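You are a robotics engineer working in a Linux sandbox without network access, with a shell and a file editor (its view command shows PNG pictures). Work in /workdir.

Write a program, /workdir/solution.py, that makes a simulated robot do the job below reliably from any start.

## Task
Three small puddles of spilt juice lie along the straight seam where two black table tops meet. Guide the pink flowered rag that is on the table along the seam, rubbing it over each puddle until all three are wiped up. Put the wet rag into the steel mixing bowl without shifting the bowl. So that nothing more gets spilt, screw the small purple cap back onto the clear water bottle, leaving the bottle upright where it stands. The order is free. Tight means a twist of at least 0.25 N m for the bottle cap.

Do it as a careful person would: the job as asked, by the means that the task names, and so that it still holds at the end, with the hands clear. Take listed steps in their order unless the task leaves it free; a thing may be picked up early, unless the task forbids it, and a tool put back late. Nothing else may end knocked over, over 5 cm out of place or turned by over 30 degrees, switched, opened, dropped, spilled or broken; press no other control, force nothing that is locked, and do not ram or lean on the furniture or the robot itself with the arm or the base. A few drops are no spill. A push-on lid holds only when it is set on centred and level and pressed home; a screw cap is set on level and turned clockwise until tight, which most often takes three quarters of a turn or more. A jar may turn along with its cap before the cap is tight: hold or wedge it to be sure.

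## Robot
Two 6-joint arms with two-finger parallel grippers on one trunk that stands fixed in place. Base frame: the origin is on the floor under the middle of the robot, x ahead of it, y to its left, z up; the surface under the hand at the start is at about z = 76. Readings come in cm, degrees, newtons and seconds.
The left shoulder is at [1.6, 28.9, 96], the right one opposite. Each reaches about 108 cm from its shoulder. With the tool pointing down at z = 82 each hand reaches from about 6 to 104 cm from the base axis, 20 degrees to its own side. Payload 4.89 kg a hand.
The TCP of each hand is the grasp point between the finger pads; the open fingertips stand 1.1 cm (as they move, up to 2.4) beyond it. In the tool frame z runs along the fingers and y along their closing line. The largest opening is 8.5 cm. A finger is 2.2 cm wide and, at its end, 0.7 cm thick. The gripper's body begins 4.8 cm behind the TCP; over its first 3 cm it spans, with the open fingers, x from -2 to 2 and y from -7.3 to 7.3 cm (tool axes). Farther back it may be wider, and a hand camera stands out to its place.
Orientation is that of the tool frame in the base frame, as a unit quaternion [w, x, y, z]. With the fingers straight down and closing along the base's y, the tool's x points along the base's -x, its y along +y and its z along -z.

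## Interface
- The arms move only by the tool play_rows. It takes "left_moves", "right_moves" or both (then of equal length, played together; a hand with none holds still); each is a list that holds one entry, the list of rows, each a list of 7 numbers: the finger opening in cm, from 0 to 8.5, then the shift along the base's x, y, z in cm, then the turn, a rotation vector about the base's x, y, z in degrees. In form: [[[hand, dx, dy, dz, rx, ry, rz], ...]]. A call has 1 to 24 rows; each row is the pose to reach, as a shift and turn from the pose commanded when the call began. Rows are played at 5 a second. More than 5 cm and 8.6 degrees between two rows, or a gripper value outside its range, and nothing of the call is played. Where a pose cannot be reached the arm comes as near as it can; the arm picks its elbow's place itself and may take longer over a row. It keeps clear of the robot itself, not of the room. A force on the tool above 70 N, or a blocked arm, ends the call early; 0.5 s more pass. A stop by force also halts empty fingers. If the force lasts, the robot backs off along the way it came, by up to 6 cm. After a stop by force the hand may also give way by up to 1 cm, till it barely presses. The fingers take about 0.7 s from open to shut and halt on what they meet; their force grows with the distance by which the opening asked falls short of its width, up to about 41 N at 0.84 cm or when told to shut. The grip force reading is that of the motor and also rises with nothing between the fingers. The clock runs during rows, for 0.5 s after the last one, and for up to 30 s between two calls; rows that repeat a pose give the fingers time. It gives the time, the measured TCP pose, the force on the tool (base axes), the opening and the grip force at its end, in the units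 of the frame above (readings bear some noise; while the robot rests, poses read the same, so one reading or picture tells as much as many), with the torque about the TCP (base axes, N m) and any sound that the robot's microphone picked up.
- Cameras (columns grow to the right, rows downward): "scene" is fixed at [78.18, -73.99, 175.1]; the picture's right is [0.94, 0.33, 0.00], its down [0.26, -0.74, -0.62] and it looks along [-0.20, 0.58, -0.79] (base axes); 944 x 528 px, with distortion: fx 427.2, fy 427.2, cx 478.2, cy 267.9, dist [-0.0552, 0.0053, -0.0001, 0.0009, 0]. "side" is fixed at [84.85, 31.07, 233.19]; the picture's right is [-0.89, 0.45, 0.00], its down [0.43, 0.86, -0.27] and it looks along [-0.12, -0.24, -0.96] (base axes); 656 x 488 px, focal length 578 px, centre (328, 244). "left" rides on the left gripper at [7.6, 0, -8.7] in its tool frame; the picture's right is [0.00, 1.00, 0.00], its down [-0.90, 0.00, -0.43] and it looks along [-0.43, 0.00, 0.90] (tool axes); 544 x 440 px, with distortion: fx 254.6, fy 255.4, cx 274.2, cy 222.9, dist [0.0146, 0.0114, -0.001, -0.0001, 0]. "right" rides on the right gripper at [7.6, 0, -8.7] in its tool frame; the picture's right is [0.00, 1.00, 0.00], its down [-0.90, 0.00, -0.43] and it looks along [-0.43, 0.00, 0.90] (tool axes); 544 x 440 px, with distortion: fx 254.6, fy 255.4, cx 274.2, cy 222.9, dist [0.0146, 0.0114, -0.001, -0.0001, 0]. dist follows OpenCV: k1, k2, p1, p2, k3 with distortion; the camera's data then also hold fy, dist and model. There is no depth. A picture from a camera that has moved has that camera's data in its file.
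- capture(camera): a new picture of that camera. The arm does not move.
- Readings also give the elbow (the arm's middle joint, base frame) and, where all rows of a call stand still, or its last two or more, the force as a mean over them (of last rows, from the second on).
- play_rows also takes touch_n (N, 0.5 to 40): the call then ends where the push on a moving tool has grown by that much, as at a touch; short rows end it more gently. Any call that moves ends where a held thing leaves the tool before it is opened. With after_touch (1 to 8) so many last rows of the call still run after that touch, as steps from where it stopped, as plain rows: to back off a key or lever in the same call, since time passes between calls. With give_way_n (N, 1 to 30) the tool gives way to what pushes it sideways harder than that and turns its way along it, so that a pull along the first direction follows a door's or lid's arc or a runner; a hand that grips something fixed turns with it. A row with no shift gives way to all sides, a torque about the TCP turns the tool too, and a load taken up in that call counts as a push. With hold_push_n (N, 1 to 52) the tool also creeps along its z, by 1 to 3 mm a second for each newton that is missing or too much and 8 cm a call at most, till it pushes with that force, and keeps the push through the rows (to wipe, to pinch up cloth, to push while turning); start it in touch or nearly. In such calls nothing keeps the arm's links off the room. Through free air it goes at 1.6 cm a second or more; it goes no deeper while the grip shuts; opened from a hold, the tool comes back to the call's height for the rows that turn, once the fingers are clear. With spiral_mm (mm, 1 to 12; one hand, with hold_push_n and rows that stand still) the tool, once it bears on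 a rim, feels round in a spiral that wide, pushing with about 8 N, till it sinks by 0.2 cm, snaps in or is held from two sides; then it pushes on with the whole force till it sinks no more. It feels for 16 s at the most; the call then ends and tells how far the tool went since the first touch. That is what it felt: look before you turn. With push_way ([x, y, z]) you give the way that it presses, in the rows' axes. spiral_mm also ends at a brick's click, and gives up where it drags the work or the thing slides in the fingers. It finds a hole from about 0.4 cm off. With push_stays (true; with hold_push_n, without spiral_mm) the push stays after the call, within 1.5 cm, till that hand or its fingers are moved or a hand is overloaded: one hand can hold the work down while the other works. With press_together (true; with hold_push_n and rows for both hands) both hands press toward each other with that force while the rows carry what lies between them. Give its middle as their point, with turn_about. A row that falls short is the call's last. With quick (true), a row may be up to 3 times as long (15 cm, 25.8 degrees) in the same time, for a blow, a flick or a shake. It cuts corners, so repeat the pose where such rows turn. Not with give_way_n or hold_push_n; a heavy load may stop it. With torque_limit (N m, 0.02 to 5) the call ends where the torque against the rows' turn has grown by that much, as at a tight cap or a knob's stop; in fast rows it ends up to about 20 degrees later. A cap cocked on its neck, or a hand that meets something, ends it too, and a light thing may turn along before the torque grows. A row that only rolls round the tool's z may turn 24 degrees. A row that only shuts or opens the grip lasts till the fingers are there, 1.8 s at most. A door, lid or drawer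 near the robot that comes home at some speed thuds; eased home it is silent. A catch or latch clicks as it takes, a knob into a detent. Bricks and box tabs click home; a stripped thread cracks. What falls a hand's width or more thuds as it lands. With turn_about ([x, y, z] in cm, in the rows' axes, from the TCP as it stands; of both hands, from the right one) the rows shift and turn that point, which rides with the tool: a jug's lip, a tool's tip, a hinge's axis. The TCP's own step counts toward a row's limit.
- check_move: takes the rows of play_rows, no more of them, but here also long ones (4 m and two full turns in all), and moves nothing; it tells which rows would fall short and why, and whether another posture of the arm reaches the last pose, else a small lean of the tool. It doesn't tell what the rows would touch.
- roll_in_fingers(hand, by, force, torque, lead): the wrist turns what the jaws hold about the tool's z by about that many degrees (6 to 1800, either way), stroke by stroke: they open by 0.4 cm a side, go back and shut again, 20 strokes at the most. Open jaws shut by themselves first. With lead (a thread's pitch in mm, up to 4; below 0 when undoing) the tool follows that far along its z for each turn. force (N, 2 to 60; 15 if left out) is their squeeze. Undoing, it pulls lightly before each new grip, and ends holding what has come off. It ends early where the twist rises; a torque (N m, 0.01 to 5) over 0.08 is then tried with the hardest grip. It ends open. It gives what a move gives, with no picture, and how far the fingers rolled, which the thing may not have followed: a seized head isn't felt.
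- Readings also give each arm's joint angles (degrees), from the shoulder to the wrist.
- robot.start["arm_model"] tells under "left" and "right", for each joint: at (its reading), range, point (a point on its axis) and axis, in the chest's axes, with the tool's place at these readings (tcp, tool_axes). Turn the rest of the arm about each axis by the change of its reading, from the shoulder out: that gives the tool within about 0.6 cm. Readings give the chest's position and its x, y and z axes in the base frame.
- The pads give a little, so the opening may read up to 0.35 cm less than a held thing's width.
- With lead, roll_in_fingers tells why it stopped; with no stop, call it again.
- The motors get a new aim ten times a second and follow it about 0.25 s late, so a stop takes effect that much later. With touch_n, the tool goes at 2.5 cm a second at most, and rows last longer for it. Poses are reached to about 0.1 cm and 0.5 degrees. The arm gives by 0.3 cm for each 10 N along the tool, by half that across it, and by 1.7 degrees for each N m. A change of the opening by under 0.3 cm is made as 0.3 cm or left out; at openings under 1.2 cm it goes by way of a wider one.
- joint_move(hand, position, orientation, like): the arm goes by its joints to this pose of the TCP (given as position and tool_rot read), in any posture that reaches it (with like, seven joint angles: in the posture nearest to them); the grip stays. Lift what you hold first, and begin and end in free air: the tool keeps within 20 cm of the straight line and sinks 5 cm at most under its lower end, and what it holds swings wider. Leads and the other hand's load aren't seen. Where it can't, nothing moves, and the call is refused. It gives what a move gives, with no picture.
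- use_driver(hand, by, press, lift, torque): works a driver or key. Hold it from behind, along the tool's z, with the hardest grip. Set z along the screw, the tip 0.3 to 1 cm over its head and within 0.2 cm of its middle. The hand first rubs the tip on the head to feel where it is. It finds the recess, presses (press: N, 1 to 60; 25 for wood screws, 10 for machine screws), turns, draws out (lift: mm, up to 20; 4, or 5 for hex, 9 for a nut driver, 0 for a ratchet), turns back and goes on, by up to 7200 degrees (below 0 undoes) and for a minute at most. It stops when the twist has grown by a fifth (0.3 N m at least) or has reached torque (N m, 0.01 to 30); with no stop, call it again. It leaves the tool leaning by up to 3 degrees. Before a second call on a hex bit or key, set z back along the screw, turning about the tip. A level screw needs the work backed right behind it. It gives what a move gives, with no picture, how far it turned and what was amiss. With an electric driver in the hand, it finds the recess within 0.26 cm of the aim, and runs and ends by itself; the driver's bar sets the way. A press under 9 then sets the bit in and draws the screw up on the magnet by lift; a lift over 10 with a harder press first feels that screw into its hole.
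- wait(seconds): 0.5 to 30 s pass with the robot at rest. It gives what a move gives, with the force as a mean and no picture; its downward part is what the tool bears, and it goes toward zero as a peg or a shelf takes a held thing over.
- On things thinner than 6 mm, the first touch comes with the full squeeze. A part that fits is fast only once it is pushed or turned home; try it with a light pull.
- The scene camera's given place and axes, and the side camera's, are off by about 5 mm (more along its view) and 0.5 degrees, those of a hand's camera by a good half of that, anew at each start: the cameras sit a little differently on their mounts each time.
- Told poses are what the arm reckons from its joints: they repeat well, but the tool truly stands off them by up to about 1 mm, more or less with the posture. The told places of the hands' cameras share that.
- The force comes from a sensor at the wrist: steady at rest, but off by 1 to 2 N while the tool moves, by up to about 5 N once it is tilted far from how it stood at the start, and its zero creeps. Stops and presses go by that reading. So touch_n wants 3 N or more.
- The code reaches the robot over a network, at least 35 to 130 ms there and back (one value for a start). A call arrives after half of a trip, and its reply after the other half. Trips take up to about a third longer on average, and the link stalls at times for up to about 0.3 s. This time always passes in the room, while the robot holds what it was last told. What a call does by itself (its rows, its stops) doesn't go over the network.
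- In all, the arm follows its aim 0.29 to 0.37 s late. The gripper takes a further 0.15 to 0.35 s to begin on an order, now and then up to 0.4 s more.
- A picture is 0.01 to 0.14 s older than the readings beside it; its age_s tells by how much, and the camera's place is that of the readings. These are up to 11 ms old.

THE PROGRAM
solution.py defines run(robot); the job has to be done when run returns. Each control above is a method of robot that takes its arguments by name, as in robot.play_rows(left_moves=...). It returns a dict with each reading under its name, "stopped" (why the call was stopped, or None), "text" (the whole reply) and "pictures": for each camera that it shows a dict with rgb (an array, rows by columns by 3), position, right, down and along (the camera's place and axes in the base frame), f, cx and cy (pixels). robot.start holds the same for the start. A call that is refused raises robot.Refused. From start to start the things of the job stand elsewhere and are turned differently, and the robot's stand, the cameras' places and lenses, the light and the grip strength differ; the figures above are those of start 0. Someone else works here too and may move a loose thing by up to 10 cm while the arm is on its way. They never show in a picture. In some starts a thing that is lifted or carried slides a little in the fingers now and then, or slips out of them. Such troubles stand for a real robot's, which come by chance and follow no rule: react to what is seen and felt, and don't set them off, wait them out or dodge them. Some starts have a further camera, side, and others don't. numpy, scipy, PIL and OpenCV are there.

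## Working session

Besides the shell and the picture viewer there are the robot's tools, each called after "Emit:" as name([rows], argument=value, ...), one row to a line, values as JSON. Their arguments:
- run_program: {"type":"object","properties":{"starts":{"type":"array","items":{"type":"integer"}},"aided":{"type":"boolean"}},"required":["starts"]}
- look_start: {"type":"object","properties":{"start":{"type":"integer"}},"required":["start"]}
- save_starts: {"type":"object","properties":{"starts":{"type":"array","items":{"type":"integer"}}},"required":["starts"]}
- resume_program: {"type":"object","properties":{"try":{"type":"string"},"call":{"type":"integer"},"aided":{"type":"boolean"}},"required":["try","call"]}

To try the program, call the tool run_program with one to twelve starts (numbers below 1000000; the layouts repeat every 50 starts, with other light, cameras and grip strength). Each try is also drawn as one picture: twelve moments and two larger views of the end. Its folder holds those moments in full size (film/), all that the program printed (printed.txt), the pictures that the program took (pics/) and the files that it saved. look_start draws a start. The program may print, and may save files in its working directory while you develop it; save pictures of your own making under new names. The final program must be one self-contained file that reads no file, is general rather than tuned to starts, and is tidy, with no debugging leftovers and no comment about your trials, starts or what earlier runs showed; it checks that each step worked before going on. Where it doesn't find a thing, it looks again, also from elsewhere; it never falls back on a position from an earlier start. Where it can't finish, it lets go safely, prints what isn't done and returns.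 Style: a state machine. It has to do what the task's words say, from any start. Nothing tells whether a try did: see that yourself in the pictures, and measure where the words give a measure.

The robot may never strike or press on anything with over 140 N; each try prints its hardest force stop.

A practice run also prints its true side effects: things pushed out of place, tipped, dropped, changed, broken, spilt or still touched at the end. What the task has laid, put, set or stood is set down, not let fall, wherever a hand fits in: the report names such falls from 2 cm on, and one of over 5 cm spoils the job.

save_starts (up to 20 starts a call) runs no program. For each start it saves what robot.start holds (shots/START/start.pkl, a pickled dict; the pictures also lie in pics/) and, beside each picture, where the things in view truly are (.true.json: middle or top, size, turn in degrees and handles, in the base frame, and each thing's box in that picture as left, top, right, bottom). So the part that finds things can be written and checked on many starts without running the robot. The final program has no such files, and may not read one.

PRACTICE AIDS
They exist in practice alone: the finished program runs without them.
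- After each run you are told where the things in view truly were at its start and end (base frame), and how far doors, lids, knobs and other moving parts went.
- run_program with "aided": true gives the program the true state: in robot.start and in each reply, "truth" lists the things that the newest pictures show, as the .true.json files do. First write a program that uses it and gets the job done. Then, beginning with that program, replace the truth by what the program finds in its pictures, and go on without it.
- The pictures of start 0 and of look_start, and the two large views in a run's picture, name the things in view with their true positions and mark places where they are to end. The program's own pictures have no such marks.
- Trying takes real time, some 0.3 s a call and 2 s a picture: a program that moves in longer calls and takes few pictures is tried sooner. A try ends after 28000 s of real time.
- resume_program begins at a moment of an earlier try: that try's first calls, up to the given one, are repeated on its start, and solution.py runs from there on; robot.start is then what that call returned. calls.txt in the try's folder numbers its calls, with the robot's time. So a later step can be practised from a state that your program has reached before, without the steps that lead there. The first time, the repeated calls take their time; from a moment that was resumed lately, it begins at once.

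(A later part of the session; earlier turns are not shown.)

```bash
cd /workdir; cut -c1-230 runs/014_start0/log.txt | sed -n 1,75p
```

```text
===== survey
[1] 2.2 l 7x[8.5, -7.09, 27.21, 1.35, 0.0, 0.0, 0.0]  -> [37.91, 41.97, 123.98] yaw 0.0 lean [0.1, -0.3] F [0.2, 0.6, -0.3] T [-0.08, 0.03, 0.0] w 8.5 g 0.1 
[2] capture left ('spare flower', [91.3, -47.1, 76.7], None, None) ('steel mixing', [60.2, -11.1, 82.2], -50.0, 0) ('water bottle', [87.2, 36.1, 87.8], 38.0, 0)
===== take_rag
[3] 5.9 r 9x[6.0, 31.79, -7.43, -17.72, 0.11, 0.11, -0.11]  -> [86.71, -46.68, 102.09] yaw 0.2 lean [0.1, -0.1] F [-0.3, 0.1, 0.2] T [-0.04, -0.02, 0.01] w 6.05 g 0.0 
[4] capture right ('spare flower', [91.3, -47.1, 76.7], None, None) ('steel mixing', [60.2, -11.1, 82.2], -50.0, 0) ('water bottle', [87.2, 36.1, 87.8], 38.0, 0)
[5] 7.1 r 1x[6.0, 3.79, -0.32, 0.91, 0.11, 0.11, -0.23]  -> [90.49, -47.01, 102.87] yaw -0.3 lean [-0.2, 0.3] F [-0.1, -0.6, -0.1] T [0.08, 0.02, -0.01] w 5.98 g 0.0 
[6] 8.7 r 4x[6.0, 0.01, 0.01, -17.87, -0.34, -0.23, 0.34]  -> [90.52, -47.03, 85.08] yaw 0.2 lean [-0.2, -0.2] F [-0.1, -0.2, 0.3] T [0.0, 0.01, 0.0] w 6.05 g 0.1 
[7] capture right ('spare flower', [91.3, -47.1, 76.7], None, None) ('steel mixing', [60.2, -11.1, 82.2], -50.0, 0) ('water bottle', [87.2, 36.1, 87.8], 38.0, 0)
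[8] 9.9 r 1x[6.0, -0.02, 0.03, -3.08, 0.23, -0.23, -0.23]  -> [90.48, -47.01, 81.97] yaw 0.2 lean [0.3, 0.0] F [-0.6, 0.2, 1.1] T [-0.06, -0.08, 0.01] w 5.98 g 0.1 
[9] 12.5 r 6x[6.0, 0.02, 0.01, -5.97, 0.0, 0.0, 0.0] {'touch_n': 4} -> [90.52, -47.0, 78.1] yaw 0.2 lean [0.3, -0.1] F [0.4, 0.7, 2.0] T [-0.12, 0.04, 0.02] w 6.05 g 0.6 STOP stopped in row 5 (right hand): the force on the tool ch
[10] 14.0 r 4x[6.0, 0.0, 0.0, 0.0, 0.0, 0.0, 0.0] {'hold_push_n': 6} -> [90.54, -46.96, 78.06] yaw 0.1 lean [0.5, -0.2] F [-0.8, -0.6, 6.3] T [-0.13, -0.07, 0.02] w 6.05 g 1.8 
[11] 21.1 r 8x[0.0, 0.0, 0.0, 0.0, 0.0, 0.0, 0.0] {'hold_push_n': 6} -> [90.53, -47.02, 78.61] yaw -0.0 lean [0.5, 0.2] F [0.7, -0.1, 5.5] T [0.0, -0.05, 0.0] w 0.35 g 8.5 
[12] 24.1 r 7x[0.0, -0.03, 0.02, 19.39, -0.23, 0.46, 0.0]  -> [90.56, -46.89, 97.59] yaw 0.1 lean [-0.2, -0.2] F [-0.5, 0.2, 0.6] T [-0.05, -0.05, 0.02] w 0.32 g 7.7 
===== wipe
[13] 25.2 r 2x[0.0, 0.0, 0.0, 5.41, 0.0, 0.0, 0.0]  -> [90.58, -46.89, 102.95] yaw 0.1 lean [-0.2, -0.2] F [-0.4, 0.3, -0.5] T [-0.05, -0.05, 0.0] w 0.32 g 7.8 
[14] 28.4 r 12x[0.0, -14.6, 6.67, 0.05, 0.36, -0.0, 89.89]  -> [75.97, -40.25, 103.05] yaw 89.8 lean [-0.3, 0.2] F [0.3, 0.0, 0.4] T [-0.02, 0.06, -0.01] w 0.32 g 6.8 
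[15] capture right ('spare flower', [75.6, -40.1, 96.6], None, None) ('steel mixing', [60.2, -11.1, 82.2], -50.0, 0) ('water bottle', [87.2, 36.1, 87.8], 38.0, 0)
[16] capture scene ('spare flower', [75.5, -40.0, 96.6], None, None) ('steel mixing', [60.2, -11.1, 82.2], -50.0, 0) ('water bottle', [87.2, 36.1, 87.8], 38.0, 0)
[17] 30.9 r 7x[0.0, 0.01, 0.03, -21.55, -0.16, -0.32, 0.16]  -> [75.92, -40.17, 81.46] yaw 89.8 lean [0.1, -0.1] F [-0.2, 0.8, 1.4] T [-0.12, 0.0, 0.01] w 0.32 g 7.1 
[18] 32.9 r 6x[0.0, 0.06, -0.05, -5.46, 0.0, 0.0, 0.0] {'touch_n': 4} -> [75.96, -40.24, 79.01] yaw 89.8 lean [0.2, -0.1] F [-0.2, 0.0, 2.4] T [-0.03, -0.03, 0.0] w 0.32 g 8.1 STOP stopped in row 4 (right hand): the force on the t
[19] 38.0 r 22x[0.0, -32.99, -0.03, 0.0, 0.0, 0.0, 0.0] {'hold_push_n': 8} -> [43.14, -40.26, 78.91] yaw 89.7 lean [0.6, -0.1] F [2.7, 0.2, 7.8] T [0.0, -0.07, 0.01] w 0.32 g 7.2 
[20] 43.1 r 22x[0.0, 32.84, 0.04, 0.0, 0.0, 0.0, 0.0] {'hold_push_n': 8} -> [75.77, -40.23, 78.71] yaw 89.7 lean [-0.0, -0.2] F [-3.7, -0.4, 7.9] T [-0.08, 0.01, -0.01] w 0.32 g 7.1 
[21] 44.2 r 2x[0.0, 0.21, -1.49, 0.0, 0.0, 0.0, 0.0] {'hold_push_n': 8} -> [76.1, -41.55, 78.72] yaw 89.8 lean [0.2, -0.0] F [-1.6, 3.8, 7.4] T [-0.14, -0.04, 0.0] w 0.32 g 7.3 
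[22] 49.5 r 23x[0.0, -33.13, -0.22, 0.0, 0.0, 0.0, 0.0] {'hold_push_n': 8} -> [43.05, -41.92, 78.69] yaw 89.8 lean [0.6, -0.2] F [2.1, 0.4, 8.4] T [-0.03, -0.15, 0.02] w 0.32 g 7.6 
[23] 50.8 r 3x[0.0, -0.09, 3.15, 0.0, 0.0, 0.0, 0.0] {'hold_push_n': 8} -> [42.93, -38.9, 78.68] yaw 89.7 lean [0.3, -0.5] F [-0.2, -2.8, 8.0] T [-0.06, -0.04, -0.01] w 0.32 g 7.1 
[24] 56.1 r 23x[0.0, 33.05, 0.18, 0.0, 0.0, 0.0, 0.0] {'hold_push_n': 8} -> [75.78, -38.55, 78.71] yaw 89.8 lean [-0.0, -0.2] F [-3.5, -0.4, 7.8] T [-0.02, -0.01, 0.02] w 0.32 g 7.1 
[25] 57.2 r 2x[0.0, 0.2, -1.67, 0.0, 0.0, 0.0, 0.0] {'hold_push_n': 8} -> [76.14, -40.13, 78.7] yaw 89.8 lean [0.3, -0.0] F [-0.8, 3.8, 7.2] T [-0.14, -0.01, 0.01] w 0.32 g 7.6 
[26] 62.5 r 23x[0.0, -33.17, -0.14, 0.0, 0.0, 0.0, 0.0] {'hold_push_n': 8} -> [43.12, -40.4, 78.69] yaw 89.8 lean [0.6, -0.1] F [2.3, 0.8, 7.3] T [-0.06, -0.08, 0.02] w 0.32 g 7.3 
[27] 67.6 r 22x[0.0, 32.86, 0.18, 0.0, 0.0, 0.0, 0.0] {'hold_push_n': 8} -> [75.69, -40.23, 78.7] yaw 89.7 lean [-0.0, -0.2] F [-3.0, -0.4, 8.5] T [-0.07, 0.05, 0.0] w 0.32 g 7.6 
[28] 69.5 r 6x[0.0, 0.0, 0.0, 20.0, 0.0, 0.0, 0.0]  -> [75.74, -40.21, 98.36] yaw 89.7 lean [0.2, -0.1] F [0.2, -0.1, 0.2] T [0.0, 0.05, -0.01] w 0.32 g 7.3 
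===== check_seam
[29] 70.6 r 2x[0.0, 0.0, 0.0, 4.64, 0.0, 0.0, 0.0]  -> [75.74, -40.21, 103.05] yaw 89.7 lean [0.2, -0.1] F [0.0, 0.6, -0.1] T [-0.09, 0.02, 0.01] w 0.32 g 7.3 
[30] 72.5 r 6x[0.0, -16.29, 13.97, 6.95, 0.08, 0.24, 0.32]  -> [59.49, -26.26, 109.97] yaw 90.2 lean [0.2, -0.2] F [-0.4, -0.2, -0.3] T [0.02, -0.03, 0.0] w 0.32 g 7.7 
[31] capture right ('spare flower', [59.5, -25.7, 103.8], None, None) ('steel mixing', [60.2, -11.1, 82.2], -50.0, 0) ('water bottle', [87.2, 36.1, 87.8], 38.0, 0)
===== wipe
[32] 74.5 r 6x[0.0, 16.49, -13.96, -6.97, 0.24, 0.24, -0.16]  -> [75.96, -40.23, 103.03] yaw 90.3 lean [-0.2, 0.1] F [-0.5, 0.5, 0.1] T [-0.09, -0.04, 0.0] w 0.32 g 7.9 
[33] capture right ('spare flower', [75.3, -39.7, 96.8], None, None) ('steel mixing', [60.2, -11.1, 82.2], -50.0, 0) ('water bottle', [87.2, 36.1, 87.8], 38.0, 0)
[34] capture scene ('spare flower', [75.6, -39.7, 96.8], None, None) ('steel mixing', [60.2, -11.1, 82.2], -50.0, 0) ('water bottle', [87.2, 36.1, 87.8], 38.0, 0)
[35] 77.0 r 7x[0.0, 0.02, 0.01, -21.53, -0.08, -0.24, -0.32]  -> [76.04, -40.21, 81.47] yaw 89.7 lean [0.1, 0.2] F [-0.2, 0.8, 0.6] T [-0.12, 0.02, 0.02] w 0.32 g 7.0 
[36] 79.0 r 6x[0.0, -0.06, -0.01, -5.47, 0.0, 0.0, 0.0] {'touch_n': 4} -> [76.0, -40.22, 79.28] yaw 89.7 lean [0.2, 0.2] F [-1.3, 0.3, 3.6] T [0.02, -0.08, -0.01] w 0.32 g 7.6 STOP stopped in row 4 (right hand): the force on the t
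[37] 84.2 r 23x[0.0, -33.03, -0.05, 0.0, 0.0, 0.0, 0.0] {'hold_push_n': 8} -> [43.03, -40.23, 78.89] yaw 89.7 lean [0.5, 0.2] F [2.6, 0.5, 8.7] T [-0.03, 0.02, 0.01] w 0.32 g 7.1 
[38] 89.3 r 22x[0.0, 32.95, 0.01, 0.0, 0.0, 0.0, 0.0] {'hold_push_n': 8} -> [75.79, -40.26, 78.91] yaw 89.7 lean [0.0, 0.2] F [-3.8, 0.2, 8.4] T [-0.08, -0.07, 0.0] w 0.32 g 7.9 
[39] 90.3 r 1x[0.0, 0.19, -1.46, 0.0, 0.0, 0.0, 0.0] {'hold_push_n': 8} -> [76.06, -41.58, 78.9] yaw 89.7 lean [0.2, 0.3] F [-0.8, 2.7, 7.6] T [-0.02, 0.03, -0.01] w 0.32 g 7.0 
[40] 95.6 r 23x[0.0, -33.09, -0.19, 0.0, 0.0, 0.0, 0.0] {'hold_push_n': 8} -> [43.09, -41.87, 78.88] yaw 89.7 lean [0.5, 0.2] F [2.6, 0.3, 8.4] T [0.0, -0.01, 0.02] w 0.32 g 7.6 
[41] 96.9 r 3x[0.0, -0.13, 3.1, 0.0, 0.0, 0.0, 0.0] {'hold_push_n': 8} -> [42.85, -38.92, 78.9] yaw 89.7 lean [0.2, -0.0] F [-0.6, -2.0, 6.8] T [-0.06, -0.07, -0.02] w 0.32 g 6.8 
[42] 102.2 r 23x[0.0, 33.13, 0.2, 0.0, 0.0, 0.0, 0.0] {'hold_push_n': 8} -> [75.94, -38.6, 78.9] yaw 89.7 lean [0.0, 0.2] F [-3.4, 0.4, 8.5] T [-0.07, -0.04, 0.0] w 0.32 g 7.1 
[43] 103.2 r 2x[0.0, 0.04, -1.62, 0.0, 0.0, 0.0, 0.0] {'hold_push_n': 8} -> [76.01, -40.1, 78.91] yaw 89.7 lean [0.2, 0.4] F [-0.4, 3.4, 7.9] T [-0.09, 0.03, 0.0] w 0.32 g 7.5 
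[44] 108.5 r 23x[0.0, -33.04, -0.17, 0.0, 0.0, 0.0, 0.0] {'hold_push_n': 8} -> [43.08, -40.4, 78.89] yaw 89.7 lean [0.5, 0.2] F [2.0, 1.0, 8.4] T [-0.01, -0.06, 0.01] w 0.32 g 6.8 
[45] 113.6 r 22x[0.0, 32.9, 0.18, 0.0, 0.0, 0.0, 0.0] {'hold_push_n': 8} -> [75.81, -40.22, 78.91] yaw 89.7 lean [0.0, 0.2] F [-3.7, -0.4, 8.5] T [-0.01, -0.07, 0.0] w 0.32 g 7.8 
[46] 115.5 r 6x[0.0, 0.0, 0.0, 20.0, 0.0, 0.0, 0.0]  -> [75.87, -40.24, 98.59] yaw 89.7 lean [0.2, 0.2] F [0.0, -0.2, -0.5] T [0.01, 0.03, 0.0] w 0.32 g 7.4 
===== check_seam
[47] 116.5 r 1x[0.0, 0.0, 0.0, 4.41, 0.0, 0.0, 0.0]  -> [75.93, -40.25, 102.95] yaw 89.7 lean [0.2, 0.2] F [0.2, -0.2, 0.0] T [0.02, 0.01, 0.0] w 0.32 g 6.9 
[48] 118.5 r 6x[0.0, -16.48, 14.01, 7.05, -0.16, 0.16, 0.32]  -> [59.35, -26.2, 110.09] yaw 90.2 lean [0.1, -0.1] F [0.1, 0.4, 0.1] T [-0.06, 0.04, 0.03] w 0.32 g 7.2 
[49] capture right ('spare flower', [58.9, -25.9, 103.8], None, None) ('steel mixing', [60.2, -11.1, 82.2], -50.0, 0) ('water bottle', [87.2, 36.1, 87.8], 38.0, 0)
===== wipe
[50] 120.5 r 6x[0.0, 16.63, -14.02, -7.09, 0.08, 0.08, -0.16]  -> [76.04, -40.26, 102.99] yaw 90.2 lean [-0.1, 0.1] F [-1.0, 0.5, 0.6] T [-0.11, -0.12, 0.0] w 0.32 g 7.4 
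[51] capture right ('spare flower', [75.4, -40.0, 96.6], None, None) ('steel mixing', [60.2, -11.1, 82.2], -50.0, 0) ('water bottle', [87.2, 36.1, 87.8], 38.0, 0)
[52] capture scene ('spare flower', [75.9, -40.0, 96.6], None, None) ('steel mixing', [60.2, -11.1, 82.2], -50.0, 0) ('water bottle', [87.2, 36.1, 87.8], 38.0, 0)
[53] 123.0 r 7x[0.0, -0.06, 0.04, -21.49, -0.08, -0.08, -0.16]  -> [76.02, -40.19, 81.49] yaw 89.7 lean [-0.2, -0.1] F [-0.6, 0.7, 1.4] T [-0.11, -0.05, -0.01] w 0.32 g 7.4 
[54] 125.0 r 6x[0.0, -0.04, -0.03, -5.49, 0.0, 0.0, 0.0] {'touch_n': 4} -> [76.0, -40.21, 79.34] yaw 89.7 lean [0.0, 0.0] F [-0.5, 0.4, 3.8] T [-0.02, -0.04, 0.0] w 0.32 g 7.6 STOP stopped in row 4 (right hand): the force on the t
[55] 130.3 r 23x[0.0, -33.03, -0.06, 0.0, 0.0, 0.0, 0.0] {'hold_push_n': 8} -> [43.02, -40.22, 78.87] yaw 89.6 lean [0.2, -0.1] F [3.5, -0.2, 9.7] T [0.03, 0.1, 0.0] w 0.32 g 7.8 
[56] 135.4 r 22x[0.0, 32.96, 0.0, 0.0, 0.0, 0.0, 0.0] {'hold_push_n': 8} -> [75.82, -40.25, 78.89] yaw 89.7 lean [-0.2, -0.1] F [-2.7, 0.4, 8.5] T [-0.11, 0.06, -0.01] w 0.32 g 7.7 
[57] 136.3 r 1x[0.0, 0.16, -1.47, 0.0, 0.0, 0.0, 0.0] {'hold_push_n': 8} -> [76.03, -41.58, 78.9] yaw 89.7 lean [0.0, 0.2] F [-0.5, 3.5, 7.8] T [-0.13, 0.02, 0.03] w 0.32 g 7.6 
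[58] 141.6 r 23x[0.0, -33.06, -0.19, 0.0, 0.0, 0.0, 0.0] {'hold_push_n': 8} -> [43.09, -41.89, 78.87] yaw 89.7 lean [0.2, -0.0] F [3.0, 0.0, 9.2] T [0.02, 0.06, -0.01] w 0.32 g 7.5 
[59] 142.9 r 3x[0.0, -0.13, 3.12, 0.0, 0.0, 0.0, 0.0] {'hold_push_n': 8} -> [42.84, -38.87, 78.89] yaw 89.7 lean [-0.1, -0.2] F [-0.3, -3.1, 9.2] T [0.01, 0.01, 0.01] w 0.32 g 7.4 
[60] 148.2 r 23x[0.0, 33.14, 0.15, 0.0, 0.0, 0.0, 0.0] {'hold_push_n': 8} -> [75.94, -38.66, 78.89] yaw 89.7 lean [-0.2, -0.1] F [-3.5, 0.3, 9.7] T [-0.07, -0.02, 0.01] w 0.32 g 7.2 
[61] 149.3 r 2x[0.0, 0.04, -1.56, 0.0, 0.0, 0.0, 0.0] {'hold_push_n': 8} -> [76.04, -40.1, 78.89] yaw 89.7 lean [0.0, 0.2] F [-0.1, 3.3, 7.8] T [-0.11, 0.01, -0.01] w 0.32 g 7.3 
[62] 154.6 r 23x[0.0, -33.07, -0.17, 0.0, 0.0, 0.0, 0.0] {'hold_push_n': 8} -> [43.01, -40.39, 78.89] yaw 89.7 lean [0.2, -0.0] F [2.8, 0.8, 8.0] T [-0.05, 0.06, -0.01] w 0.32 g 7.5 
[63] 159.7 r 22x[0.0, 32.97, 0.17, 0.0, 0.0, 0.0, 0.0] {'hold_push_n': 8} -> [75.89, -40.22, 78.91] yaw 89.7 lean [-0.3, -0.2] F [-2.9, 0.1, 7.5] T [-0.02, 0.0, 0.02] w 0.32 g 7.2 
[64] 161.6 r 6x[0.0, 0.0, 0.0, 20.0, 0.0, 0.0, 0.0]  -> [75.91, -40.18, 98.56] yaw 89.7 lean [-0.1, -0.1] F [-0.5, 0.1, -0.6] T [-0.02, -0.08, 0.03] w 0.32 g 6.7 
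===== check_seam
[65] 162.5 r 1x[0.0, 0.0, 0.0, 4.44, 0.0, 0.0, 0.0]  -> [75.9, -40.2, 102.99] yaw 89.7 lean [-0.1, -0.1] F [-0.5, 0.4, -0.3] T [-0.09, -0.06, 0.02] w 0.32 g 7.5 
[66] 164.4 r 6x[0.0, -16.45, 13.96, 7.01, 0.08, -0.08, 0.32]  -> [59.51, -26.25, 109.98] yaw 90.2 lean [0.1, 0.2] F [-0.5, 0.4, -0.4] T [-0.05, -0.04, -0.01] w 0.32 g 7.7 
[67] capture right ('spare flower', [59.6, -25.7, 103.8], None, None) ('steel mixing', [60.2, -11.1, 82.2], -50.0, 0) ('water bottle', [87.2, 36.1, 87.8], 38.0, 0)
```

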